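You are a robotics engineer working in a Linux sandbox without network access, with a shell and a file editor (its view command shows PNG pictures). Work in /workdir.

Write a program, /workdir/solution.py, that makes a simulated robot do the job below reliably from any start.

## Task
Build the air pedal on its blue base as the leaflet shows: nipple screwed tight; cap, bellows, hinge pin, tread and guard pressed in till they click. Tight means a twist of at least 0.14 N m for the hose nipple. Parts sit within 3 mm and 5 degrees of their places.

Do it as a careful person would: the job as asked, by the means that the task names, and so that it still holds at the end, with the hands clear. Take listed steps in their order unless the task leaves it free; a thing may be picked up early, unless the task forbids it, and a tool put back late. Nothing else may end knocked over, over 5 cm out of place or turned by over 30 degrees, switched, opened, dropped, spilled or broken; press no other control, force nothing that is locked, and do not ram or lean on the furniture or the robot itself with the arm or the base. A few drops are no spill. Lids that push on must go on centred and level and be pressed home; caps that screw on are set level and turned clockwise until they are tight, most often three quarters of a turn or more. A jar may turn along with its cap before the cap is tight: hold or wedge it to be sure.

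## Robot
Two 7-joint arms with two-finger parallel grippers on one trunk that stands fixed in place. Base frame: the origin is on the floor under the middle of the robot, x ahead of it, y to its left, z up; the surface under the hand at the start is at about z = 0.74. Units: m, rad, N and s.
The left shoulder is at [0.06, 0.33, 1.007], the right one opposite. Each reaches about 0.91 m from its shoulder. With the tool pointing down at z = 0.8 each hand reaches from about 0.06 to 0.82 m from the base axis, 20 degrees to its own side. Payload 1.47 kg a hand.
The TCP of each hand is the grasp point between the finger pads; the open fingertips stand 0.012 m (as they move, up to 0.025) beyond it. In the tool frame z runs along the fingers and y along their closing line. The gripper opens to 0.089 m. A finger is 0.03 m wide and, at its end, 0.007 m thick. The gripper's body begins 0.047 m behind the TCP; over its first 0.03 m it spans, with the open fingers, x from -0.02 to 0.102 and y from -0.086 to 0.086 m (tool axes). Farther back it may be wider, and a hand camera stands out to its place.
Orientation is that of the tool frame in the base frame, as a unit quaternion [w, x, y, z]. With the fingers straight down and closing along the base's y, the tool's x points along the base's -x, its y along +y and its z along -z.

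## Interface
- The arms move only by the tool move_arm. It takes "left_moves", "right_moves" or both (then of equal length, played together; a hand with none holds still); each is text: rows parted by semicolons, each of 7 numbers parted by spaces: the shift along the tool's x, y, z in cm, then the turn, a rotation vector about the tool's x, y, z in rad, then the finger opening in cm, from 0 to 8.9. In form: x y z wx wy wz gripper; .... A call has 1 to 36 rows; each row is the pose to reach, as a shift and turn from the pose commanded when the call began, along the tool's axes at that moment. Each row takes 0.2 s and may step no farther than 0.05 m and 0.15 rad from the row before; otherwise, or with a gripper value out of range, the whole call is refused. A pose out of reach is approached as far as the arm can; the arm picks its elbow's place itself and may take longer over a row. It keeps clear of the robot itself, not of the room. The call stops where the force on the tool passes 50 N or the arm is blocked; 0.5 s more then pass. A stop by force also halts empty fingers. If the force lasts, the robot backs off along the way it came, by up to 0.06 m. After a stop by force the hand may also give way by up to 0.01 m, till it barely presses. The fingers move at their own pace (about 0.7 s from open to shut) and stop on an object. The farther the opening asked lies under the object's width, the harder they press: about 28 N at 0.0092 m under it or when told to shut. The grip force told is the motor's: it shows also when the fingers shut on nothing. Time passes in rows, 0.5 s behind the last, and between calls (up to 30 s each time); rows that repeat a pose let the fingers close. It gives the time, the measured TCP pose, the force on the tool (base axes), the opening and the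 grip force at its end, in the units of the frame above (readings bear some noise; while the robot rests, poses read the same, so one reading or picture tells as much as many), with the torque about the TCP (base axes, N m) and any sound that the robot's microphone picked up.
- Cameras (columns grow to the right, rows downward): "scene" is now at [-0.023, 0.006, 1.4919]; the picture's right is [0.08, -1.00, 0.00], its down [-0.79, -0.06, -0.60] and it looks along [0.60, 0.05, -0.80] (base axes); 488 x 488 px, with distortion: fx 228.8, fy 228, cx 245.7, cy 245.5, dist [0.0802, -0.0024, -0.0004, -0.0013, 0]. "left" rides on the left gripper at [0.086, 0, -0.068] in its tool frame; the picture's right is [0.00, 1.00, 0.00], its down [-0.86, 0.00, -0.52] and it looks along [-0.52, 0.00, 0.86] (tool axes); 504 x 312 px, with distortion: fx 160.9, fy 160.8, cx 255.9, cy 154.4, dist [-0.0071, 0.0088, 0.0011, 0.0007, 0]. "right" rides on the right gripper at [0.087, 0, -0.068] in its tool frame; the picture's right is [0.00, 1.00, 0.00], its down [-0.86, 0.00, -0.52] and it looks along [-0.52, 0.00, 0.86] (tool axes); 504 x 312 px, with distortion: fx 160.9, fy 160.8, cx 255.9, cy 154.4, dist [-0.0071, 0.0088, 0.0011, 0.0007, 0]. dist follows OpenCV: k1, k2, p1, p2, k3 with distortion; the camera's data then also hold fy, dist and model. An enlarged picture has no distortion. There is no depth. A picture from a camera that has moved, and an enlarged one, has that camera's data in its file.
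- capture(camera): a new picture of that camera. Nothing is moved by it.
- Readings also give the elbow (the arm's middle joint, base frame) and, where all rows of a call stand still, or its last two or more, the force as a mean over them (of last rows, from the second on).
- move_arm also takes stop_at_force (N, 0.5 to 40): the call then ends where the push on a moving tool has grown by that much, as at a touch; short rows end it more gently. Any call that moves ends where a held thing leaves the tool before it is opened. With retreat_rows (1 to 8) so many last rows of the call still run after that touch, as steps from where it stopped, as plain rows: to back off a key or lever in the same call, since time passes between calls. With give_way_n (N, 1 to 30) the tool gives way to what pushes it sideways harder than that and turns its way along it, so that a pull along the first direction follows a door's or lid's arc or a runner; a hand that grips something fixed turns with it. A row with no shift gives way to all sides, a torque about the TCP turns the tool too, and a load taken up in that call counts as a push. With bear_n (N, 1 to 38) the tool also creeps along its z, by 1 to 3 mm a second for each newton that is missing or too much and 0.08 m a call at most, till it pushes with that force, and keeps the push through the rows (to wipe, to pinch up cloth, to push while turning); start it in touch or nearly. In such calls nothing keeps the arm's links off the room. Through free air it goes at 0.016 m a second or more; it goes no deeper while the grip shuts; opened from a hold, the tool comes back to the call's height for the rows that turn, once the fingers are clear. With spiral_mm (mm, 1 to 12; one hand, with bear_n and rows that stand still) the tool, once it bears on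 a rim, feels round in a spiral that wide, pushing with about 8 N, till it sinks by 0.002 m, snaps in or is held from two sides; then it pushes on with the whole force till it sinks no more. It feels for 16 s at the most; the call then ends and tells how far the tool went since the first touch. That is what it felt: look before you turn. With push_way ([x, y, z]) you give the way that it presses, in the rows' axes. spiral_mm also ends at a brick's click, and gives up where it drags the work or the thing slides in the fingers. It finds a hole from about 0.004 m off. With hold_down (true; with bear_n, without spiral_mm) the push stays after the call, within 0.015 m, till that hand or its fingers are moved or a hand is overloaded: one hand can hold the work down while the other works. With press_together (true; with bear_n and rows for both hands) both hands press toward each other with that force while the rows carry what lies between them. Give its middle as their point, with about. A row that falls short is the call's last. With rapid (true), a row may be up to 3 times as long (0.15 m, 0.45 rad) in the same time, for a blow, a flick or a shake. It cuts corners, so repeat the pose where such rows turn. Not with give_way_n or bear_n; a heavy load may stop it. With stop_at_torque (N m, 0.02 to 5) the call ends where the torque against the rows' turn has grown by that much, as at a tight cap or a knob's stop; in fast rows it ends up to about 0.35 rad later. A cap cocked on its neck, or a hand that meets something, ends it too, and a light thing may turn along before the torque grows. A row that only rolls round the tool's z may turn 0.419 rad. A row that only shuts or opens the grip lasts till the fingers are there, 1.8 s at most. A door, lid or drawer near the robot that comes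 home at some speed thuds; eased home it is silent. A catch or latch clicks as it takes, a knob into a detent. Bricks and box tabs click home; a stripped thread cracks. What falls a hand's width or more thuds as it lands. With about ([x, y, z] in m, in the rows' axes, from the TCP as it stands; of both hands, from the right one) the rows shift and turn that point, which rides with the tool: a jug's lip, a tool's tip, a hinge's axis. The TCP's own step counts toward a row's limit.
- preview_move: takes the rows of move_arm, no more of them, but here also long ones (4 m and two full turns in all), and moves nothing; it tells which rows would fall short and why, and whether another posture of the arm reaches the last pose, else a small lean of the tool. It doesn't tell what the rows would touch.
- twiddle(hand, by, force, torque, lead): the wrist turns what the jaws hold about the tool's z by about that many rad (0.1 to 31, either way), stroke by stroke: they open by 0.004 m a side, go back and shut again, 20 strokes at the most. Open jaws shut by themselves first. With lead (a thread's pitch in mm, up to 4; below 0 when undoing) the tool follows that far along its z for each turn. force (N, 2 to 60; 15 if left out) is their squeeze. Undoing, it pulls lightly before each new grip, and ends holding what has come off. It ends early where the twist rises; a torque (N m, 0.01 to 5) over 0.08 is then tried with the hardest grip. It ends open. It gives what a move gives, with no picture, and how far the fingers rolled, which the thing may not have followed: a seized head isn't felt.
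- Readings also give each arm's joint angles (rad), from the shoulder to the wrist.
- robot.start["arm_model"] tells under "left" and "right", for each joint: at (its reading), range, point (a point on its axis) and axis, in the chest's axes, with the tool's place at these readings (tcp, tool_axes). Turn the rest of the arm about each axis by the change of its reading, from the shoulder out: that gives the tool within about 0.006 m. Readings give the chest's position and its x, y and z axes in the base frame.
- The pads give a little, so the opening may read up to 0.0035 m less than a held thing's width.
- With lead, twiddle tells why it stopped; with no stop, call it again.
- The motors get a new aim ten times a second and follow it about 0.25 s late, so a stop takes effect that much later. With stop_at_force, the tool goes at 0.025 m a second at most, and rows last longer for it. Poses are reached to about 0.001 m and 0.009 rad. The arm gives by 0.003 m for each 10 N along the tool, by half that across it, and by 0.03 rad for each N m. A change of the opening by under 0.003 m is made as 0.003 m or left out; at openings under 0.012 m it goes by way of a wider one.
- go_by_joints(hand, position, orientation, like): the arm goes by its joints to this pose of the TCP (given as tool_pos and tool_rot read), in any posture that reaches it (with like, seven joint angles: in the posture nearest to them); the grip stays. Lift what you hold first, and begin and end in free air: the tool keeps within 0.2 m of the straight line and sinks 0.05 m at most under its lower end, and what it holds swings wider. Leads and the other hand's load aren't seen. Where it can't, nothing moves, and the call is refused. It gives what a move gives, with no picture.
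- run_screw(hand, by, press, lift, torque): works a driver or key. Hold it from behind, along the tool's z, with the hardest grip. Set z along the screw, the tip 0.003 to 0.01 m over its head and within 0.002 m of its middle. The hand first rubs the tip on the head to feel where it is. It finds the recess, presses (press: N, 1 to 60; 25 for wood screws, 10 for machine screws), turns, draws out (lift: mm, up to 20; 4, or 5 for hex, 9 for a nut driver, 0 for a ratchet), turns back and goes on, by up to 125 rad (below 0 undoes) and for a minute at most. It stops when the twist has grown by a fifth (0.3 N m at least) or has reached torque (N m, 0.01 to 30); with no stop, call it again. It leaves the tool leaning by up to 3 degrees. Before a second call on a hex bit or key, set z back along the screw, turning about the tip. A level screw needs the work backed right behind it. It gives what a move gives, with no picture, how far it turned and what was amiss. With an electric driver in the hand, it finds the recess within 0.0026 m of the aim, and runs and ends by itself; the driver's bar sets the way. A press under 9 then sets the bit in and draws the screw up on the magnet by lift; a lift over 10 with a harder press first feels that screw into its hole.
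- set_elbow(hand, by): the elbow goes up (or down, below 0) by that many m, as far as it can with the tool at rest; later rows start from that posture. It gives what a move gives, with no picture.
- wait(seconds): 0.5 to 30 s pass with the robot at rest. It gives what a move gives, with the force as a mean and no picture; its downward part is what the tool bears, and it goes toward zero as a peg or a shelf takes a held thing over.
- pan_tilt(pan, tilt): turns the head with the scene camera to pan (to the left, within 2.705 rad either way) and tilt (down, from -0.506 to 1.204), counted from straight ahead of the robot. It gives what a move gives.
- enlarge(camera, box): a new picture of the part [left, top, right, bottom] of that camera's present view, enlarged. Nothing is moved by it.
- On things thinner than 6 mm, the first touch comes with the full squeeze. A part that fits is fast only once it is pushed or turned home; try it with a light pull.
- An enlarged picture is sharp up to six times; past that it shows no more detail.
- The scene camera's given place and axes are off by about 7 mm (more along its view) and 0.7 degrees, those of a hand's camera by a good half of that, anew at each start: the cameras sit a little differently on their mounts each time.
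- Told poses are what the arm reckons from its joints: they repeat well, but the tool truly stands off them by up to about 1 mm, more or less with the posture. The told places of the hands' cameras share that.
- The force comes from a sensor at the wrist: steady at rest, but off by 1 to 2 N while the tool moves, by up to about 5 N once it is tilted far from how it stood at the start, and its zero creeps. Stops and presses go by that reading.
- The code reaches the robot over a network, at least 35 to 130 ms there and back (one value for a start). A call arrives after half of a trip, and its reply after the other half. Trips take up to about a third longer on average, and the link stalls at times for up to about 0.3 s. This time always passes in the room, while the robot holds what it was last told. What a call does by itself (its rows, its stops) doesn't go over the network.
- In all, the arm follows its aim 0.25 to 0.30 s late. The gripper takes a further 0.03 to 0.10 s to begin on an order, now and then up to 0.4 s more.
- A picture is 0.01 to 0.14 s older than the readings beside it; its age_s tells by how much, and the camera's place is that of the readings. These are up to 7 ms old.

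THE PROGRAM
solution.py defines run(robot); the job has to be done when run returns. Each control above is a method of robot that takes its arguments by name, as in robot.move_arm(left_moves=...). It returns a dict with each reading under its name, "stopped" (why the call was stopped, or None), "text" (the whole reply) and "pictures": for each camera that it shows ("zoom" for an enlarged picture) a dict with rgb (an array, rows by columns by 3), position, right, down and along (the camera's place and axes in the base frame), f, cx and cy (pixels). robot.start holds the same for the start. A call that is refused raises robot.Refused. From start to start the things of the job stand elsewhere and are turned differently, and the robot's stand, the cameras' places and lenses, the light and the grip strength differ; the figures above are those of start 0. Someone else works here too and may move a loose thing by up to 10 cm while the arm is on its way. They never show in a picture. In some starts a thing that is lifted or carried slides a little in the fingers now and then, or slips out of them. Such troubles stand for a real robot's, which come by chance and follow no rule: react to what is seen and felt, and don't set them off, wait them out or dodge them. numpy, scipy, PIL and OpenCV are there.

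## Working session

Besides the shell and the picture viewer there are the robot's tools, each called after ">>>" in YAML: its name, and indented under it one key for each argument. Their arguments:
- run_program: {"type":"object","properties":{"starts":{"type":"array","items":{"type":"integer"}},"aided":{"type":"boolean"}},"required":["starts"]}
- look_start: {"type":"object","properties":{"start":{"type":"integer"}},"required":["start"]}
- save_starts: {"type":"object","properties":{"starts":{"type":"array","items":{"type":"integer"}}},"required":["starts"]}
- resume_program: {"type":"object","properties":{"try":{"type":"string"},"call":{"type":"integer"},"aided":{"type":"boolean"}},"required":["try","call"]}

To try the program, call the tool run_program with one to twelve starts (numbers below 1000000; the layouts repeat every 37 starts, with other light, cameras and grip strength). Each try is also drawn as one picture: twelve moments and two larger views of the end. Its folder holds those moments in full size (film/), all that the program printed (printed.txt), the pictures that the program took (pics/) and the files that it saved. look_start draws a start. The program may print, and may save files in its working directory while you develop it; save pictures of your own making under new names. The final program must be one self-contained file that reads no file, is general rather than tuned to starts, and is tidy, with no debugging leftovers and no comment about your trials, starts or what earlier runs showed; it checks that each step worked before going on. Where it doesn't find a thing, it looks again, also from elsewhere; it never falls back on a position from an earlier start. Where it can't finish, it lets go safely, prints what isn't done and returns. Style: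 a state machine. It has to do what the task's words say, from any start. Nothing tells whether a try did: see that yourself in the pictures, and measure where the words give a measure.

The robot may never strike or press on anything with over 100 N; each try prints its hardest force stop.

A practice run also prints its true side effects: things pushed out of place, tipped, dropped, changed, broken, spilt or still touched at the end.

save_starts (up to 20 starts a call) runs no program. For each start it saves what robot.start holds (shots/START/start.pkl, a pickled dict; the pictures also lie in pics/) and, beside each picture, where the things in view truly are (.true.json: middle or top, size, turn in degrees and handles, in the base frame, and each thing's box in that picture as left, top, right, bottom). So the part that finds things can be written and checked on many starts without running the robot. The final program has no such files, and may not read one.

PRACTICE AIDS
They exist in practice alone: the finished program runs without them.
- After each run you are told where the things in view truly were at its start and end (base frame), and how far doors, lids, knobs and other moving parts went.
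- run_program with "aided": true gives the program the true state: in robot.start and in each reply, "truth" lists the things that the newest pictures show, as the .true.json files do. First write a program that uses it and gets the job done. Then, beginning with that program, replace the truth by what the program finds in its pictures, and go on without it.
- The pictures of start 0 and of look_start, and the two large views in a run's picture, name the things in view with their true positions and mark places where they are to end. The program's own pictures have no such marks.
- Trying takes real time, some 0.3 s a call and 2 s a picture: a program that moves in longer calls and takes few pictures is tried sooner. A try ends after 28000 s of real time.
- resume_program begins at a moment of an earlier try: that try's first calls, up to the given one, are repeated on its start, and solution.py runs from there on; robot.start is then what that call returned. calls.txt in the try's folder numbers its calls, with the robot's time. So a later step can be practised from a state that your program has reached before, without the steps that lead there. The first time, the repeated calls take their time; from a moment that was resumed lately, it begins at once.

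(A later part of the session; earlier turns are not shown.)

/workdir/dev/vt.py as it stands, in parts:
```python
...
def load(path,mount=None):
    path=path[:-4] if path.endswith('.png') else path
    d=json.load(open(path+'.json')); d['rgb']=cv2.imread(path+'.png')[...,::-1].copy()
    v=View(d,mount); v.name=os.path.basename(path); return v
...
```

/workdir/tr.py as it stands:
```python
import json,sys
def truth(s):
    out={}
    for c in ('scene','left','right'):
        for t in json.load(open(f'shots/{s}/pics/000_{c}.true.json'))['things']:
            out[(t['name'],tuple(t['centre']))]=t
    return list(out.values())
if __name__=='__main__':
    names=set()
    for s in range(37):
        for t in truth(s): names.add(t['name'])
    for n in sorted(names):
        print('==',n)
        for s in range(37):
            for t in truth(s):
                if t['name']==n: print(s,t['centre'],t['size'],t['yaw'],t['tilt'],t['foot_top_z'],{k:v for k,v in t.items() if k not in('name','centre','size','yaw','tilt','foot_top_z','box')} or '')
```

View /tmp/m.png

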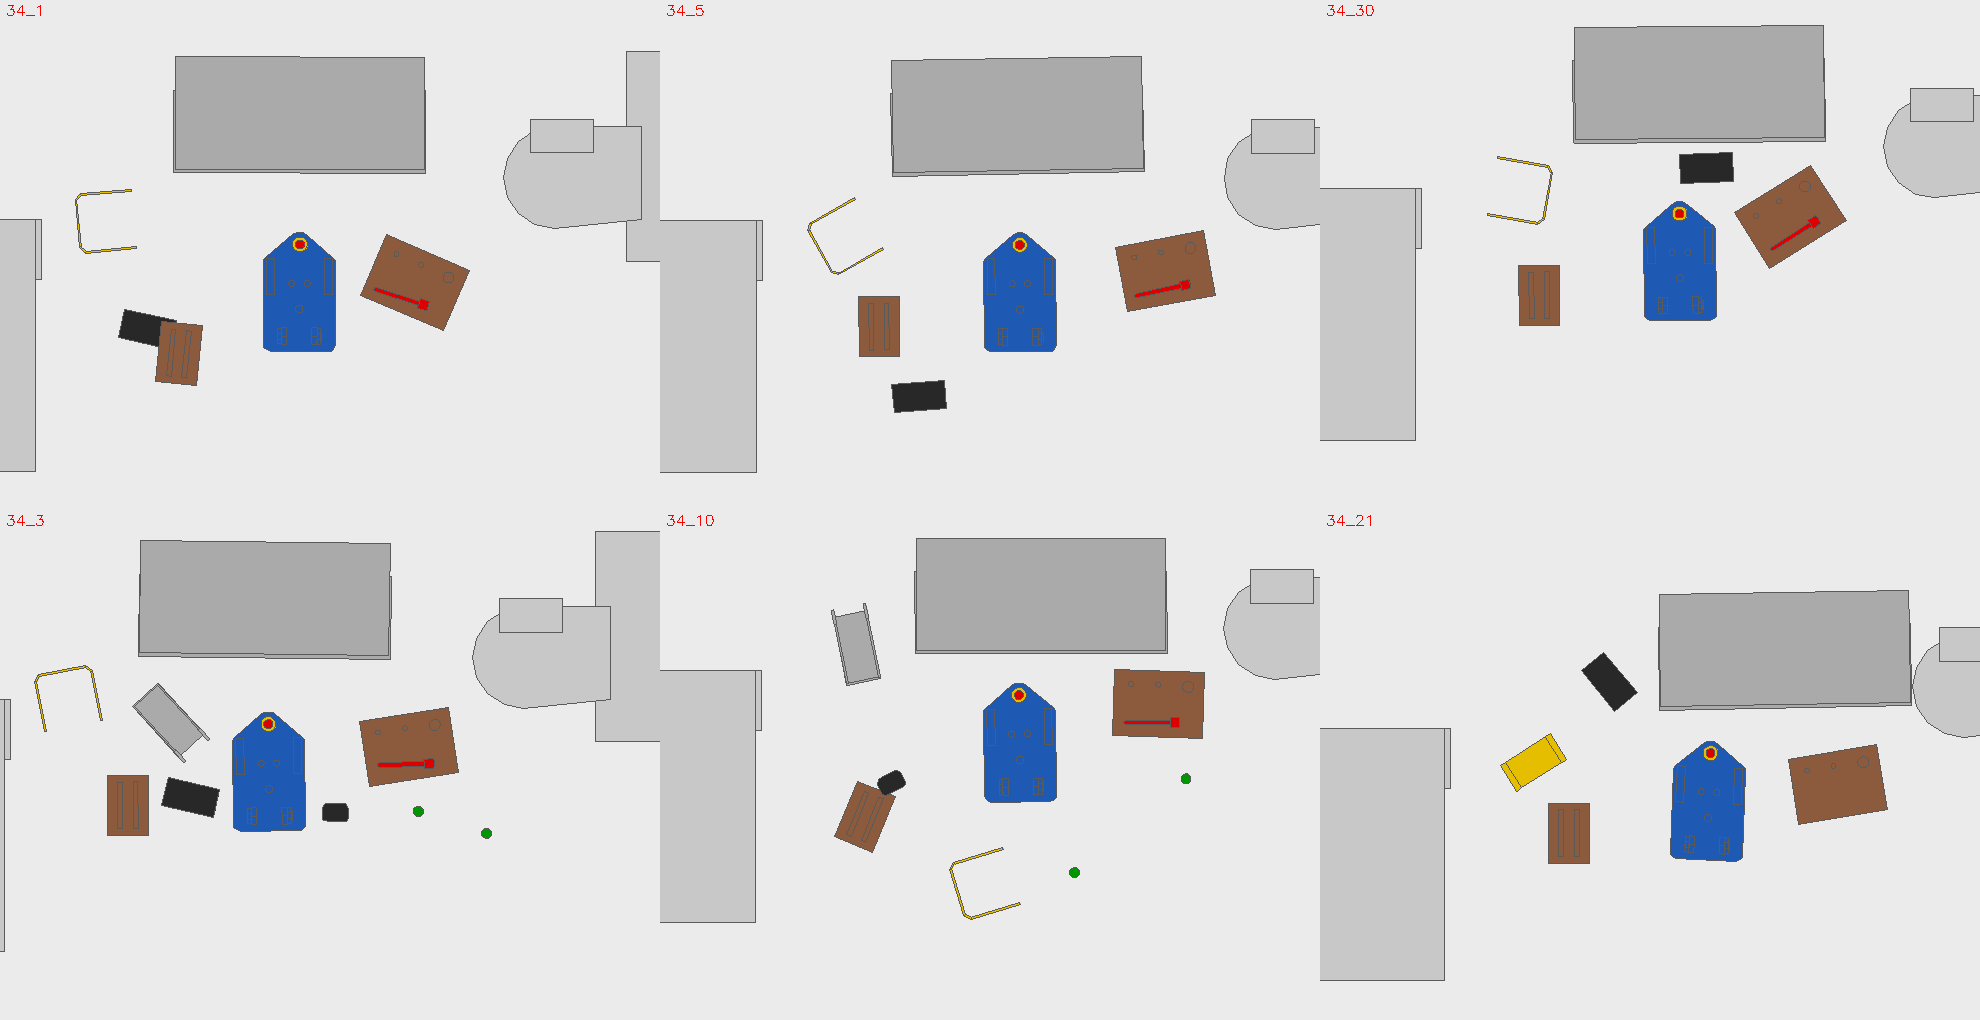

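```bash
cd /workdir; grep -h 'seek v[12][0-9] scene' runs/034_start1/log.txt runs/034_start10/log.txt | cut -c1-100; python3 dev/ov.py 34_3 4 0.95 18 34_10:20 34_1:19 34_1:14-16 34_10:14 34_21:12
```

```text
   seek v10 scene base 0.83 at [593.8 51.1 764.5] moved [1.1 0.1 -0.2][0.0 0.0 0.0]
   seek v13 scene board 0.82 at [608.6 -141.4 750.2] moved [0.9 0.9 -0.4][-0.1 0.0 -0.2]
   seek v14 scene rest 0.81 at [490.8 251.9 748.0] moved [0.6 0.6 -0.1][-0.1 -0.0 -179.7]
   seek v15 scene guard 1.05 at [710.9 374.1 765.0] moved [2.7 1.2 -0.1][-0.0 -0.1 -0.3]
   seek v16 scene treadle 0.87 at [690.9 242.1 752.9] moved [-0.2 0.5 -0.1][-0.1 0.0 -0.1]
   seek v17 scene tread 1.02 at [531.1 304.2 746.6] moved [3.6 -1.4 -0.6][5.7 8.9 3.2]
   seek v18 scene bellows 1.05 at [430.8 -30.2 754.7] moved [4.7 0.0 -7.3][-0.9 -90.1 0.0]
   seek v19 scene pin 0.96 at [583.8 -118.4 758.8] moved [-0.6 0.3 -0.1][0.2 -0.1 0.4]
   seek v20 scene nipple 0.92 at [471.3 -136.9 752.2] moved [-0.2 -0.9 0.0][-0.0 -0.0 -0.7]
   seek v21 scene cap 1.18 at [661.7 -303.7 747.4] moved [1.2 0.2 0.0][-0.0 0.0 -11.2]
   seek v22 scene spring 1.00 at [542.7 -84.9 748.3] moved [0.1 0.4 -0.0][0.0 0.0 -4.3]
   seek v23 scene spring 1.17 at [753.3 52.0 754.8] moved [1.1 0.8 0.0][-0.0 0.0 -0.0]
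   seek v10 scene base 0.88 at [693.1 -50.2 764.5] moved [0.6 0.2 -0.1][0.1 0.1 0.1]
   seek v13 scene board 0.88 at [756.7 -281.5 750.6] moved [0.2 -0.9 0.0][0.1 -0.0 0.1]
   seek v14 scene rest 0.85 at [568.8 208.3 748.2] moved [0.5 -0.0 0.1][0.1 0.0 -0.2]
   seek v15 scene guard 1.09 at [456.4 9.8 765.0] moved [0.2 -0.1 -0.0][0.1 -0.2 0.0]
   seek v16 scene treadle 0.98 at [856.3 223.2 752.9] moved [11.6 2.2 -0.0][-0.0 -0.0 179.9]
   seek v17 scene tread 0.46 at [383.4 352.2 746.3] moved [17.3 -0.0 0.1][0.0 -0.0 0.1]
   seek v18 scene tread 0.37 at [340.7 352.2 746.3] moved [24.5 0.1 -0.0][0.0 -0.0 0.0]
   seek v19 scene tread 0.45 at [265.2 -444.6 746.3] moved [-0.9 -12.8 0.1][-0.0 -0.1 1.3]
   seek v20 scene bellows 0.55 at [625.8 164.7 761.9] moved [0.1 -1.0 0.6][0.5 -1.1 12.4]
   seek v21 scene pin 0.85 at [726.1 -269.2 756.6] moved [-5.2 1.6 2.2][7.8 0.2 11.5]
   seek v22 scene nipple 0.83 at [675.5 -253.8 752.2] moved [0.3 3.5 -0.0][0.0 0.0 78.2]
   seek v23 scene cap 1.18 at [539.8 -302.3 747.4] moved [0.4 -0.4 -0.0][-0.0 0.0 3.7]
   seek v24 scene spring 1.25 at [475.4 -140.9 754.8] moved [-0.1 0.1 0.0][-0.0 0.0 0.0]
   seek v25 scene spring 1.19 at [631.9 -326.6 754.8] moved [0.3 -0.1 0.0][-0.0 0.0 -0.0]
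```

View /tmp/m.png

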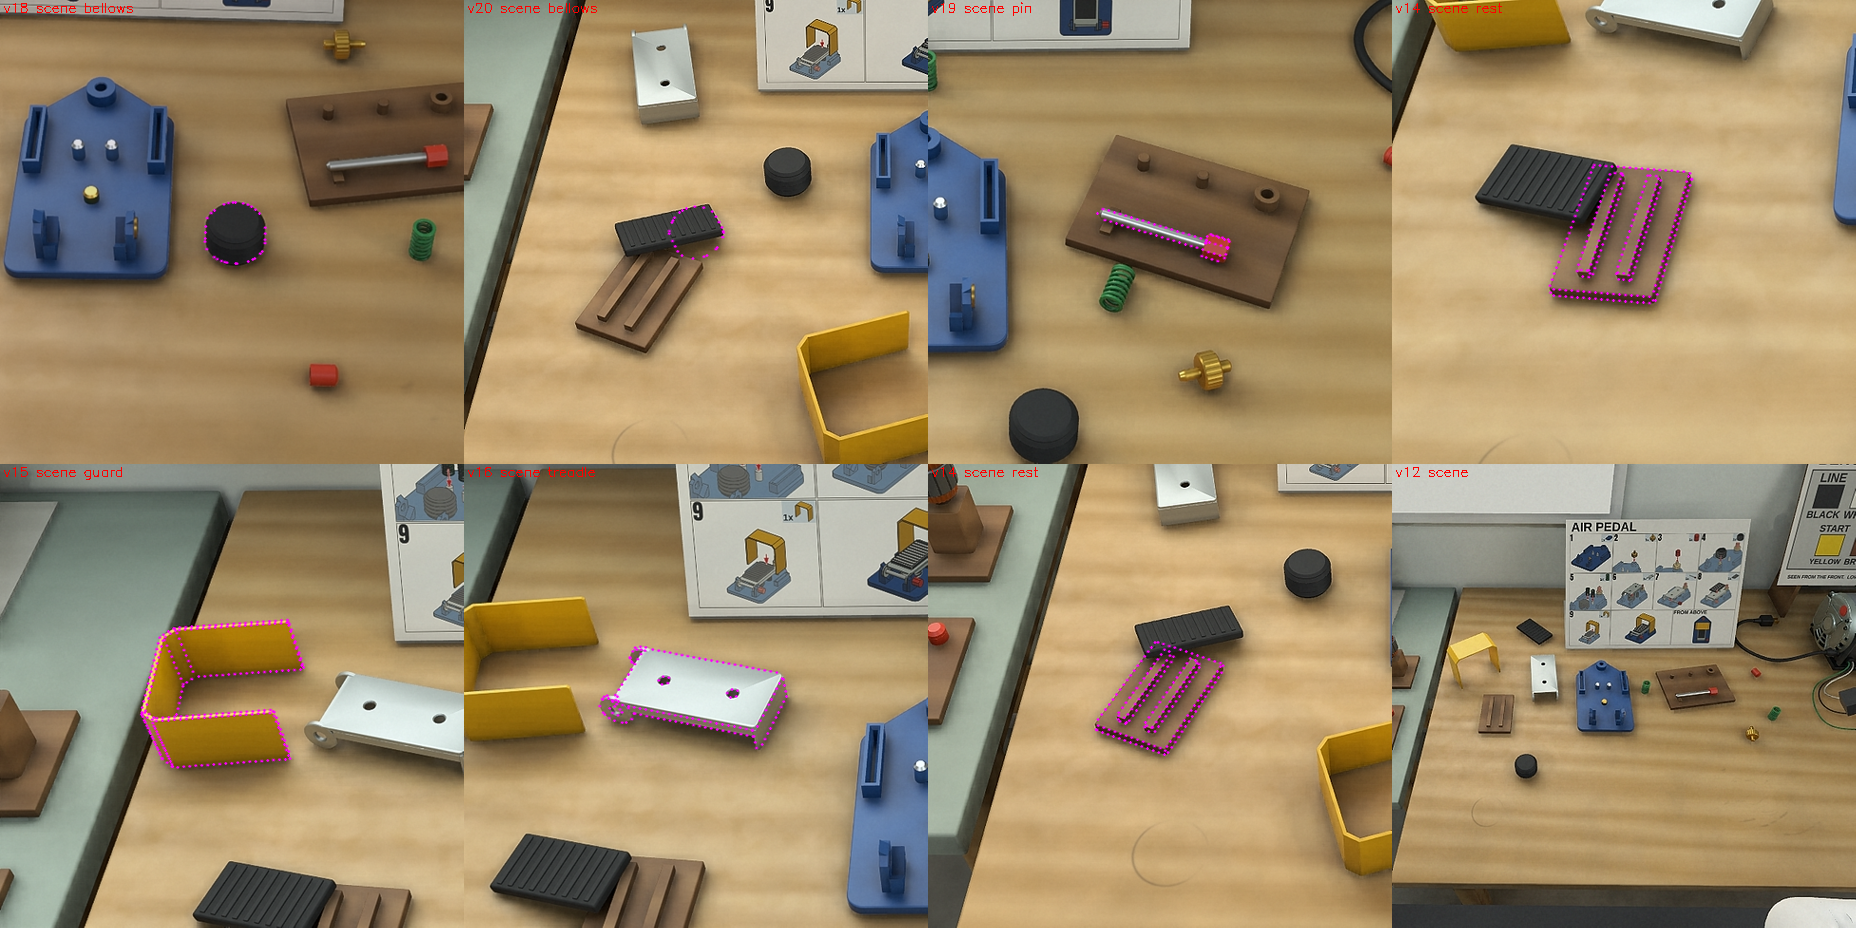

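```bash
cd /workdir; cat dev/tr.py dev/truthpose.py; cat > /tmp/a.py <<'E'
import json,glob,sys
sys.path.insert(0,'/workdir/dev')
f=sorted(glob.glob('/workdir/shots/0/pics/*scene*.true.json'))[0]
d=json.load(open(f)); print(json.dumps(d)[:900])
E
python3 /tmp/a.py; ls shots | wc -l
```

```text
KIND={'pedal base':'base','hose nipple':'nipple','dust cap':'cap','air bellows':'bellows','return spring':'spring','pedal treadle':'treadle','hinge pin':'pin','ribbed tread':'tread','toe guard':'guard','pedal parts board':'board','tread rest':'rest'}
def true_things(items):
    out=[]; seen=set()
    byaw=[t['yaw'] for t in items if t['name']=='pedal parts board']
    for t in items:
        k=KIND.get(t['name'])
        if not k or (k,tuple(t['centre'])) in seen: continue
        seen.add((k,tuple(t['centre'])))
        y=rad(t['yaw']); lying=t['tilt']>45; mid=SHAPES[k].middle.copy()
        L=on_side(0)[:3,:3]
        if k=='base': R=rot_z(y+np.pi/2); mid=np.array([0,0,0.023])
        elif k=='nipple' and t['yaw']==-70: R=rot_z(rad(-160))@L
        elif k=='nipple': R=rot_z(y)@L if lying else np.eye(3)
        elif k=='cap': R=rot_z(y+np.pi)@L if lying else np.eye(3)
        elif k=='spring': R=rot_z(y)@L if lying else np.eye(3)
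        elif k=='bellows': R=np.eye(3)
        elif k=='treadle': R=rot_z(y+np.pi/2); mid=np.array([0.051,0,0])
        elif k=='pin': R=rot_z(rad(byaw[0]) if byaw else y)@L
        elif k=='guard': R=rot_z(y-np.pi/2)@rot_y(np.pi/2)@rot_z(np.pi) if lying else rot_z(y+np.pi/2)
        elif k=='tread': R=rot_z(y+(np.pi/2 if t['size'][0]<t['size'][1] else 0)); mid=np.array([0,0,0.0065])
        elif k=='rest': R=rot_z(y+(np.pi/2 if t['size'][0]<t['size'][1] else 0))
        else: R=rot_z(y)
        p=np.array(t['centre'])-R@mid
        if k in('base','board','rest'): p[2]=TABLE
        th=Thing(k,frame(p,R)); th.raw=t; out.append(th)
    return out
{"time_s": 0.0, "things": [{"name": "return spring", "centre": [0.729, 0.003, 0.755], "size": [0.017, 0.017, 0.03], "yaw": -79.0, "tilt": 0, "foot_top_z": [0.74, 0.77], "box": [255, 204, 259, 212]}, {"name": "return spring", "centre": [0.673, -0.165, 0.755], "size": [0.017, 0.017, 0.03], "yaw": -70.0, "tilt": 0, "foot_top_z": [0.74, 0.77]}, {"name": "pedal treadle", "centre": [0.663, 0.154, 0.753], "size": [0.058, 0.128, 0.026], "yaw": 91.0, "tilt": 0, "foot_top_z": [0.74, 0.766], "box": [213, 206, 230, 231]}, {"name": "hose nipple", "centre": [0.471, -0.1, 0.752], "size": [0.024, 0.024, 0.035], "yaw": -156.0, "tilt": 90, "foot_top_z": [0.74, 0.764], "box": [276, 254, 283, 261]}, {"name": "dust cap", "centre": [0.429, -0.05, 0.747], "size": [0.015, 0.015, 0.019], "yaw": -69.0, "tilt": 90, "foot_top_z": [0.74, 0.755], "box": [264, 264, 270, 269]}, {"name": "air bellows", "centre": [0.416,
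37cat: dev/tr.py: No such file or directory
```

```bash
cd /workdir; cat > /tmp/a.py <<'E'
import json,glob,sys,collections
K={'pedal base':'base','hose nipple':'nipple','dust cap':'cap','air bellows':'bellows','return spring':'spring','pedal treadle':'treadle','hinge pin':'pin','ribbed tread':'tread','toe guard':'guard','pedal parts board':'board','tread rest':'rest'}
c=collections.defaultdict(lambda:collections.defaultdict(list))
for n in range(37):
    seen=set()
    for f in glob.glob(f'/workdir/shots/{n}/pics/*.true.json'):
        for t in json.load(open(f))['things']:
            k=K.get(t['name'])
            if k and (k,tuple(t['centre'])) not in seen:
                seen.add((k,tuple(t['centre']))); c[k][(t['tilt'],)+tuple(round((z-0.74)*1000) for z in t['foot_top_z'])].append(n)
for k,v in c.items():
    print(k)
    for key,ns in sorted(v.items()): print('   ',key,ns if len(ns)<14 else len(ns))
E
python3 /tmp/a.py
```

```text
spring
    (0, 0, 30) 73
    (90, -2, 18) [1]
treadle
    (0, 0, 26) 37
nipple
    (90, -5, 28) [6]
    (90, 0, 24) 35
    (90, 9, 33) [33]
cap
    (90, 0, 15) 37
bellows
    (0, 0, 29) 37
pin
    (90, 9, 25) 37
tread
    (0, 0, 13) 23
    (0, 13, 25) [12, 26]
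    (0, 13, 26) [35]
    (7, -3, 20) [32]
    (10, -3, 26) [1]
    (11, -3, 27) [29]
    (11, -3, 28) [36]
    (12, -3, 29) [4]
    (13, -3, 29) [2]
    (15, -3, 29) [10]
    (17, -3, 38) [7, 23]
    (20, -2, 31) [18]
    (20, 1, 34) [17]
guard
    (0, 0, 95) [21]
    (90, 0, 50) 36
rest
    (0, 0, 16) 36
base
    (0, 0, 47) 33
board
    (0, 0, 21) 28
```

```bash
cd /workdir; for s in 1 5 21 30 36; do echo "== $s"; awk '/^TAKE step 2/{c=1} /step 3/{c=0} c' runs/034_start$s/log.txt | awk '/^      t:/{o=$0; sub(/.* o/,"o",o); split(o,q," "); if(q[1]!=last){printf "%s ", q[1]}; last=q[1]; next} /load|short|push|!!|plan|^SEAT|^TAKE/{print ""; printf "%s", substr($0,1,90)}' | grep -v '^$' | head -42; done
```

```text
== 1
TAKE step 2 bellows  [calls 147 views 47 real 692s] l tilt 0 yaw 90 camv
   plan bellows left cost 0.03 w 44 skew 0 tilt 0 yaw -134 camv o62.0 o37.2 o55.3 
!! SETBACK the fingers have missed the bellowso36.5 o55.3 
TAKE step 2 bellows  [calls 161 views 52 real 733s] l tilt 0 yaw 89 camv
   plan bellows left cost 0.03 w 44 skew 0 tilt 0 yaw -134 camv o62.0 one 
!! SETBACK the bellows has slipped outo37.5 o36.5 o37.5 
TAKE step 2 bellows  [calls 174 views 57 real 773s] l tilt 0 yaw 90 camv
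   plan bellows left cost 0.03 w 44 skew 0 tilt 0 yaw -134 camv o61.5 o38.0 
SEAT step 2 bellows  [calls 183 views 59 real 800s] l tilt 0 yaw -134 camv
   load v59 bellows 0.51/0.65 in tool [-2.9 -0.2 3.7][-0.1 -8.3 -0.0]o43.2 
   load v60 bellows 0.50/0.57 in tool [1.9 -0.1 -2.5][-0.0 0.4 -0.0]
   load v61 bellows 0.52/0.59 in tool [0.2 -0.2 0.1][-0.0 0.3 0.0]
   push depth 15.0 limit 4 -> went 7.8 side [-1.2 -0.8 0.0] force 4.6 clicks 1
   short 6.7 off [-1.1 0.1 -0.0][-0.2 -0.1 -0.0]
   short 6.4 off [-1.5 0.0 -0.0][-0.1 -0.1 -0.0]
   push depth 15.0 limit 4 -> went 4.8 side [0.4 0.3 0.0] force 6.0 clicks 1
   short 8.9 off [2.0 -0.0 -0.0][0.4 -0.1 0.0]
   short 9.0 off [2.0 0.1 -0.0][0.4 -0.1 0.0]
   push depth 15.0 limit 4 -> went 8.1 side [-0.5 0.0 0.0] force 5.8 clicks 1
   short 6.0 off [-1.7 -0.6 -0.0][-0.1 0.5 0.0]
   short 5.6 off [-2.0 -0.3 -0.0][-0.1 0.5 0.0]
   push depth 15.0 limit 4 -> went 5.7 side [-0.1 0.1 0.0] force 4.4 clicks 1
   short 8.3 off [-0.0 -1.5 -0.0][-0.1 -0.1 -0.0]
   short 8.2 off [-0.2 -1.3 -0.0][-0.1 -0.1 -0.0]
   push depth 15.0 limit 4 -> went 5.2 side [0.2 -0.6 0.0] force 5.4 clicks 1
   short 8.8 off [0.9 1.2 -0.0][-0.1 -0.1 -0.0]
   short 8.9 off [1.0 1.1 -0.0][-0.1 -0.1 -0.0]
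!! SETBACK the bellows does not go ino36.5 o43.2 
SEAT step 2 bellows  [calls 239 views 64 real 910s] l tilt 0 yaw 90 camv
   load v64 bellows 0.53/0.63 in tool [-0.4 -0.0 -0.1][-0.0 -0.0 -0.0]
   load v65 bellows 0.52/0.60 in tool [0.2 0.2 0.0][-0.0 -0.0 -0.0]
   push depth 15.0 limit 4 -> went 6.2 side [-0.2 -0.3 0.0] force 4.7 clicks 1
   short 7.6 off [-0.4 -0.7 -0.0][0.2 -0.1 0.0]
   short 7.6 off [-1.0 -1.0 -0.0][0.2 -0.1 0.0]
   push depth 15.0 limit 4 -> went 4.6 side [0.5 -0.2 0.0] force 4.5 clicks 1
   short 8.9 off [1.9 -0.4 -0.0][-0.4 0.3 -0.0]
   short 9.0 off [1.9 -0.4 -0.0][-0.4 0.3 -0.0]
   push depth 15.0 limit 4 -> went 7.4 side [-1.2 -0.8 0.0] force 5.7 clicks 1
   short 6.6 off [-1.5 -1.0 -0.0][0.2 -0.1 0.0]
   short 5.8 off [-2.2 -0.7 -0.0][0.2 -0.1 0.0]
   push depth 15.0 limit 4 -> went 5.1 side [-0.1 0.0 0.0] force 4.3 clicks 1
   short 8.4 off [0.3 -1.9 -0.0][0.2 -0.1 0.0]
== 5
TAKE step 2 bellows  [calls 155 views 48 real 728s] l tilt 0 yaw 90 camv
   plan bellows left cost 0.03 w 44 skew 0 tilt 0 yaw -135 camv o62.2 o36.3 o54.0 
!! SETBACK the fingers have missed the bellowso35.5 o54.0 
TAKE step 2 bellows  [calls 169 views 53 real 770s] l tilt 0 yaw 89 camv
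   plan bellows left cost 0.03 w 44 skew 0 tilt 0 yaw -135 camv o62.2 o35.5 o54.0 
!! SETBACK the fingers have missed the bellowso35.5 o54.0 
TAKE step 2 bellows  [calls 183 views 58 real 811s] l tilt 0 yaw 89 camv
   plan bellows left cost 0.03 w 44 skew 0 tilt 0 yaw -135 camv o62.2 o38.1 
SEAT step 2 bellows  [calls 192 views 60 real 838s] l tilt 0 yaw -134 camv
   load v60 bellows 0.54/0.68 in tool [-2.2 -0.4 3.0][-0.0 -8.2 0.0]o42.5 
   load v61 bellows 0.62/0.66 in tool [1.4 -0.2 -1.3][-0.1 0.4 -0.0]
   load v62 bellows 0.60/0.69 in tool [0.0 0.5 -0.5][-0.0 0.4 -0.0]
   push depth 15.0 limit 4 -> went 6.2 side [-0.1 -0.4 0.0] force 4.2 clicks 1
   short 7.8 off [-0.3 -0.6 -0.0][0.2 -0.4 0.0]
   short 7.7 off [-0.6 -0.7 -0.0][0.2 -0.4 0.0]
   push depth 15.0 limit 4 -> went 4.9 side [-0.2 0.2 0.0] force 7.0 clicks 1
   short 9.1 off [1.9 -0.1 -0.0][0.2 0.2 0.0]
   short 9.2 off [1.9 -0.1 -0.0][0.2 0.2 0.0]
   push depth 15.0 limit 4 -> went 11.6 side [-0.5 -0.2 0.0] force 5.3 clicks 1
   short 2.4 off [-2.0 -0.1 -0.0][-0.3 0.2 -0.0]o60.7 o13.7 o13.3 o13.7 o14.8 
   push depth 30.0 limit 36 -> went 4.6 side [1.0 -1.0 0.0] force 16.6 clicks 2one o13.3 
== 21
TAKE step 2 bellows  [calls 142 views 47 real 670s] l tilt 0 yaw 90 camv
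   plan bellows left cost 0.03 w 44 skew 0 tilt 0 yaw 134 camv o62.0 o37.9 
SEAT step 2 bellows  [calls 150 views 49 real 692s] l tilt 0 yaw 134 camv
   load v49 bellows 0.53/0.68 in tool [-2.4 -0.9 3.3][-0.0 -8.4 -0.1]o42.4 
   load v50 bellows 0.53/0.62 in tool [1.3 -0.2 -1.5][-0.0 0.4 0.0]o42.8 
   load v51 bellows 0.51/0.59 in tool [0.2 0.3 -0.5][-0.0 0.2 -0.0]
   push depth 15.0 limit 4 -> went 6.3 side [-0.4 -0.7 0.0] force 4.9 clicks 0
   short 7.6 off [-0.5 -0.2 -0.0][-0.1 -0.0 -0.0]
   short 7.4 off [-0.9 -0.3 -0.0][-0.1 -0.0 -0.0]
   push depth 15.0 limit 4 -> went 5.4 side [0.4 -0.2 0.0] force 5.0 clicks 0
   short 8.9 off [2.1 -0.4 -0.0][-0.0 0.3 0.0]
   short 9.0 off [2.1 -0.5 -0.0][-0.0 0.3 0.0]
   push depth 15.0 limit 4 -> went 7.7 side [-0.7 -0.1 0.0] force 4.1 clicks 0
   short 6.3 off [-1.8 -0.4 -0.0][-0.2 -0.2 -0.0]
   short 6.1 off [-1.9 -0.4 -0.0][-0.0 -0.0 -0.0]
   push depth 15.0 limit 4 -> went 7.1 side [-0.4 0.0 0.0] force 5.5 clicks 0
   short 7.2 off [-1.6 -1.8 -0.0][-0.1 -0.2 -0.0]
   short 6.5 off [-1.8 -1.2 -0.0][0.0 -0.2 -0.0]
   push depth 15.0 limit 4 -> went 5.3 side [1.0 -0.1 0.0] force 5.2 clicks 0
   short 8.9 off [0.9 1.2 -0.0][0.2 -0.0 0.0]
   short 9.0 off [0.9 1.2 -0.0][0.4 0.2 0.0]
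!! SETBACK the bellows does not go ino0.0 o42.8 
SEAT step 2 bellows  [calls 208 views 54 real 816s] l tilt 0 yaw 90 camv
   load v54 bellows 0.55/0.63 in tool [0.1 -0.1 0.1][0.0 0.1 0.0]
   load v55 bellows 0.50/0.56 in tool [-0.1 0.2 0.1][0.0 0.0 0.0]
   push depth 15.0 limit 4 -> went 6.5 side [-0.5 -0.5 0.0] force 4.5 clicks 0
   short 7.2 off [-0.7 -0.4 -0.0][-0.1 -0.3 -0.0]
   short 7.0 off [-1.1 -0.5 -0.0][-0.1 -0.3 -0.0]
   push depth 15.0 limit 4 -> went 5.4 side [-0.1 -0.2 0.0] force 4.2 clicks 0
   short 8.9 off [1.5 -0.4 0.0][-0.0 0.1 0.0]
   short 9.0 off [1.5 -0.4 0.0][-0.0 0.1 0.0]
   push depth 15.0 limit 4 -> went 8.3 side [-0.3 -0.6 0.0] force 4.2 clicks 0
   short 5.7 off [-1.9 -0.8 0.0][-0.0 0.1 0.0]
   short 5.7 off [-2.1 -1.0 -0.0][0.1 0.4 0.0]
   push depth 15.0 limit 4 -> went 5.1 side [-0.1 -0.4 0.0] force 4.1 clicks 0
   short 8.7 off [0.3 -2.1 -0.0][-0.0 -0.1 -0.0]
   short 8.7 off [0.3 -2.2 -0.0][-0.0 -0.1 -0.0]
   push depth 15.0 limit 4 -> went 5.8 side [0.2 -0.3 0.0] force 4.1 clicks 0
   short 8.7 off [0.7 1.3 -0.0][-0.0 -0.1 -0.0]
   short 8.8 off [0.7 1.2 -0.0][-0.0 -0.1 -0.0]
!! SETBACK the bellows does not go ino0.0 o42.8 o42.4 
SEAT step 2 bellows  [calls 261 views 58 real 936s] l tilt 0 yaw 90 camv
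== 30
TAKE step 2 bellows  [calls 153 views 50 real 708s] l tilt 0 yaw 90 camv
   plan bellows left cost 0.03 w 44 skew 0 tilt 0 yaw -89 camv o62.0 o38.4 
SEAT step 2 bellows  [calls 162 views 52 real 730s] l tilt 0 yaw -90 camv
   load v52 bellows 0.52/0.68 in tool [-2.9 -0.5 3.2][-0.1 -8.4 -0.0]o43.2 
   load v53 bellows 0.50/0.56 in tool [1.5 0.4 -1.8][-0.1 -2.2 -0.0]
   load v54 bellows 0.50/0.60 in tool [0.2 -0.0 -0.1][-0.1 -0.1 -0.0]
   push depth 15.0 limit 4 -> went 5.2 side [-0.2 -0.1 0.0] force 5.9 clicks 1
   short 8.8 off [0.4 -0.0 -0.0][-0.4 -0.5 0.0]
   short 8.9 off [0.3 -0.1 -0.0][-0.3 -0.5 0.0]
   push depth 15.0 limit 4 -> went 4.3 side [0.2 -0.2 0.0] force 5.1 clicks 1
   short 9.2 off [1.9 -0.4 -0.0][0.3 -0.0 0.0]
   short 9.3 off [1.9 -0.4 -0.0][0.3 -0.0 0.0]
   push depth 15.0 limit 4 -> went 7.6 side [-0.4 0.2 0.0] force 4.9 clicks 1
   short 6.3 off [-2.3 -0.9 -0.0][-0.3 0.1 -0.0]
   short 5.8 off [-3.2 -0.7 -0.0][-0.3 0.1 -0.0]
   push depth 15.0 limit 4 -> went 4.8 side [0.2 -0.1 0.0] force 5.8 clicks 1
   short 8.5 off [-0.1 -2.2 -0.0][0.2 0.5 -0.0]
   short 8.6 off [0.0 -2.3 -0.0][0.2 0.5 -0.0]
   push depth 15.0 limit 4 -> went 5.8 side [-0.2 -0.2 0.0] force 4.8 clicks 1
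   short 8.6 off [-0.3 1.0 -0.0][-0.3 -0.2 0.0]
   short 8.7 off [-0.2 0.9 -0.0][-0.2 -0.2 0.0]
!! SETBACK the bellows does not go ino32.8 o43.2 
SEAT step 2 bellows  [calls 217 views 57 real 841s] l tilt 0 yaw 90 camv
   load v57 bellows 0.53/0.63 in tool [-0.0 0.1 -0.0][-0.0 -0.2 -0.0]
   load v58 bellows 0.49/0.57 in tool [0.1 -0.5 0.0][-0.1 0.1 -0.0]
   push depth 15.0 limit 4 -> went 5.5 side [-0.1 -0.2 0.0] force 5.8 clicks 1
   short 8.8 off [0.2 -0.2 -0.0][-0.0 0.1 -0.0]
   short 8.8 off [0.0 -0.3 -0.0][0.1 0.2 -0.0]
   push depth 15.0 limit 4 -> went 4.6 side [0.0 -0.2 0.0] force 4.3 clicks 1
   short 9.0 off [2.3 -0.2 -0.0][0.1 0.1 -0.0]
   short 9.0 off [2.3 -0.3 -0.0][0.1 0.1 -0.0]
   push depth 15.0 limit 4 -> went 8.1 side [-1.0 -0.6 0.0] force 4.1 clicks 1
   short 6.8 off [-2.2 -0.8 -0.0][0.1 -0.2 0.0]
   short 6.0 off [-2.8 -0.2 -0.0][0.1 -0.2 0.0]
   push depth 15.0 limit 4 -> went 5.9 side [0.3 -0.1 0.0] force 5.0 clicks 1
   short 8.6 off [0.1 -1.4 -0.0][0.1 0.1 -0.0]
   short 8.6 off [0.2 -1.5 -0.0][0.1 0.1 -0.0]
   push depth 15.0 limit 4 -> went 4.8 side [0.6 -0.1 0.0] force 4.1 clicks 1
   short 9.0 off [0.6 1.1 -0.0][-0.0 -0.3 0.0]
   short 9.0 off [0.6 1.0 -0.0][0.1 -0.3 0.0]
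!! SETBACK the bellows does not go ino32.8 o43.2 
SEAT step 2 bellows  [calls 269 views 61 real 947s] l tilt 0 yaw 90 camv
== 36
TAKE step 2 bellows  [calls 154 views 47 real 669s] l tilt 0 yaw 90 camv
   plan bellows left cost 0.03 w 44 skew 0 tilt 0 yaw -156 camv o61.6 o38.5 
SEAT step 2 bellows  [calls 162 views 49 real 692s] l tilt 0 yaw -156 camv
   load v49 bellows 0.56/0.71 in tool [-3.0 -0.0 3.7][0.1 -8.1 0.0]o43.7 
   load v50 bellows 0.55/0.69 in tool [2.5 -0.1 -3.5][-0.0 8.3 0.0]
   load v51 bellows 0.66/0.66 in tool [0.0 0.1 -0.0][0.0 0.0 -0.0]
   push depth 15.0 limit 4 -> went 7.4 side [0.6 -0.5 0.0] force 5.4 clicks 0
   short 6.1 off [0.4 0.5 -0.0][-0.0 0.2 0.0]
   short 6.1 off [0.2 0.4 0.0][-0.0 0.1 0.0]
   push depth 15.0 limit 4 -> went 6.2 side [0.1 0.2 0.0] force 6.6 clicks 0
   short 7.7 off [2.2 -0.2 -0.0][-0.0 0.2 0.0]
   short 7.7 off [1.9 -0.5 0.0][-0.0 0.1 0.0]
   push depth 15.0 limit 4 -> went 13.0 side [0.6 0.0 0.0] force 4.2 clicks 0
   short 1.0 off [-0.8 -0.3 -0.0][-0.0 -0.5 -0.0]o61.9 o12.9 o13.3 
   push depth 30.0 limit 36 -> went 4.9 side [0.0 0.2 0.0] force 22.6 clicks 1o12.9 
```

```bash
cd /workdir; grep -h -A4 'plan bellows' runs/02*/printed.txt | cut -c1-140 | head -24; awk '/^TAKE step 2/{c++} c==2' runs/034_start1/log.txt | head -16 | cut -c1-220;  python3 dev/ov.py 34_36 3 1.3 47-51 34_1:59
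```

```text
plan bellows left 0 0.06773862265610787 tilt   0 yaw  -90 camv | tilt   0 yaw -179 camv
down l: pos [0.416  0.0579 0.7697] err [ 0.  -0.1 -0.2] F [-0.1 -0.1  0.2] M [ 0.   -0.01  0.  ] open 0.0622  | 
grip l: pos [0.4158 0.0577 0.7701] err [-0.2 -0.3  0.2] F [-0.5  0.   0.6] M [ 0.02 -0.01  0.01] open 0.0352  | 
lift l: pos [0.4154 0.0582 0.8301] err [-0.6  0.2  0.2] F [-0.2  0.  -0.4] M [ 0.01 -0.02  0.  ] open 0.0352  | 
plan bellows left 0 0.06773862264055877 tilt   0 yaw  -90 camv | tilt   0 yaw -179 camv
down l: pos [0.3664 0.0392 0.7695] err [ 0.4  0.2 -0.4] F [ 0.1 -0.2 -0.4] M [0.02 0.02 0.  ] open 0.0614  | 
grip l: pos [0.3659 0.0391 0.77  ] err [-0.1  0.1  0.1] F [0.3 0.2 0.4] M [-0.03 -0.03  0.  ] open 0.0352  | 
lift l: pos [0.366  0.0393 0.8301] err [0.  0.3 0.2] F [-0.1  0.1 -0.5] M [-0.02  0.    0.  ] open 0.0352  | 
plan bellows left 0 0.06773862264055877 tilt   0 yaw  -90 camv | tilt   0 yaw -179 camv
down l: pos [0.3662 0.0389 0.7696] err [ 0.2 -0.1 -0.3] F [-0.1  0.3 -0.1] M [-0.05 -0.01  0.01] open 0.0614  | 
grip l: pos [0.366  0.039  0.7695] err [ 0.   0.  -0.4] F [-0.2  0.1 -0.1] M [-0.03 -0.01  0.02] open 0.0348  | 
lift l: pos [0.3657 0.0387 0.8301] err [-0.3 -0.3  0.2] F [-0.1 -0.1 -0.4] M [ 0.01 -0.03  0.01] open 0.0352  | 
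Traceback (most recent call last):
--
plan bellows left 0 0.06773862265499087 tilt   0 yaw  -90 camv | tilt   0 yaw -178 camv
down l: pos [0.4155 0.0582 0.7696] err [-0.5  0.2 -0.3] F [-0.3 -0.2 -0.2] open 0.0622 [' 0.1']  | 
grip l: pos [0.4157 0.058  0.7703] err [-0.3  0.   0.4] F [0.4 0.1 1.1] open 0.0385 [' 3.7']  | 
lift l: pos [0.4157 0.0581 0.8297] err [-0.3  0.1 -0.2] F [ 0.  -0.1 -0.4] open 0.0385 [' 3.8']  | 
  TRUE bellows [0.416, 0.058, 0.814] yaw -24.0 tilt 0 [0.799, 0.829]
TAKE step 2 bellows  [calls 161 views 52 real 733s] l tilt 0 yaw 89 camv
   plan bellows left cost 0.03 w 44 skew 0 tilt 0 yaw -134 camv 
      t: 371.5 l r1 p[329.9 470.1 980.0] F[0.2 0.0 -0.1] M[-0.01 0.03 0.01] o62.0  
      t: 374.6 l J p[426.4 244.2 955.1] F[0.1 0.2 -0.2] M[-0.04 0.01 0.01] o62.0  
      t: 377.4 l J p[430.8 -30.3 834.4] F[0.3 0.3 -0.4] M[-0.03 0.04 0.00] o62.0  
      t: 378.5 l r2 p[430.3 -30.1 834.6] F[-0.1 0.1 0.2] M[0.00 -0.03 0.01] o62.0  
   seek v52 left bellows 1.04 at [429.1 -31.3 755.3] moved [-1.1 -1.3 0.6][0.0 0.0 0.0]
      t: 381.9 l r6 p[429.3 -31.2 800.0] F[-0.1 -0.2 0.0] M[0.03 -0.01 0.01] o62.0  
   refine v53 take_state bellows 0.64 [-0.1 -0.2 -0.3][0.0 0.1 0.0]
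   refine v53 take_state bellows 0.67 [-0.1 -0.1 -0.2][0.0 0.1 0.0]
      t: 383.2 l r1 p[428.1 -32.2 796.0] F[0.1 0.3 -0.1] M[-0.04 0.01 0.01] o62.0  
      t: 385.9 l r10 p[429.1 -31.0 770.1] F[0.0 -0.1 0.0] M[0.02 0.00 0.01] o62.0  
      t: 387.9 l r1 p[429.9 -30.6 770.2] F[0.1 -0.1 0.1] M[0.02 0.00 0.01] o38.7 STOP stopped in row 1 (left hand): the held thing left the tool; the commanded pose is now the measured one
      t: 389.2 l r5 p[429.5 -30.5 818.7] F[-0.3 0.0 0.0] M[0.01 -0.03 0.00] o37.5 STOP stopped in row 5 (left hand): the held thing left the tool; the commanded pose is now the measured one
!! SETBACK the bellows has slipped out
RECOVER step 2 bellows  [calls 170 views 54 real 758s] l tilt 0 yaw -134 camv
```

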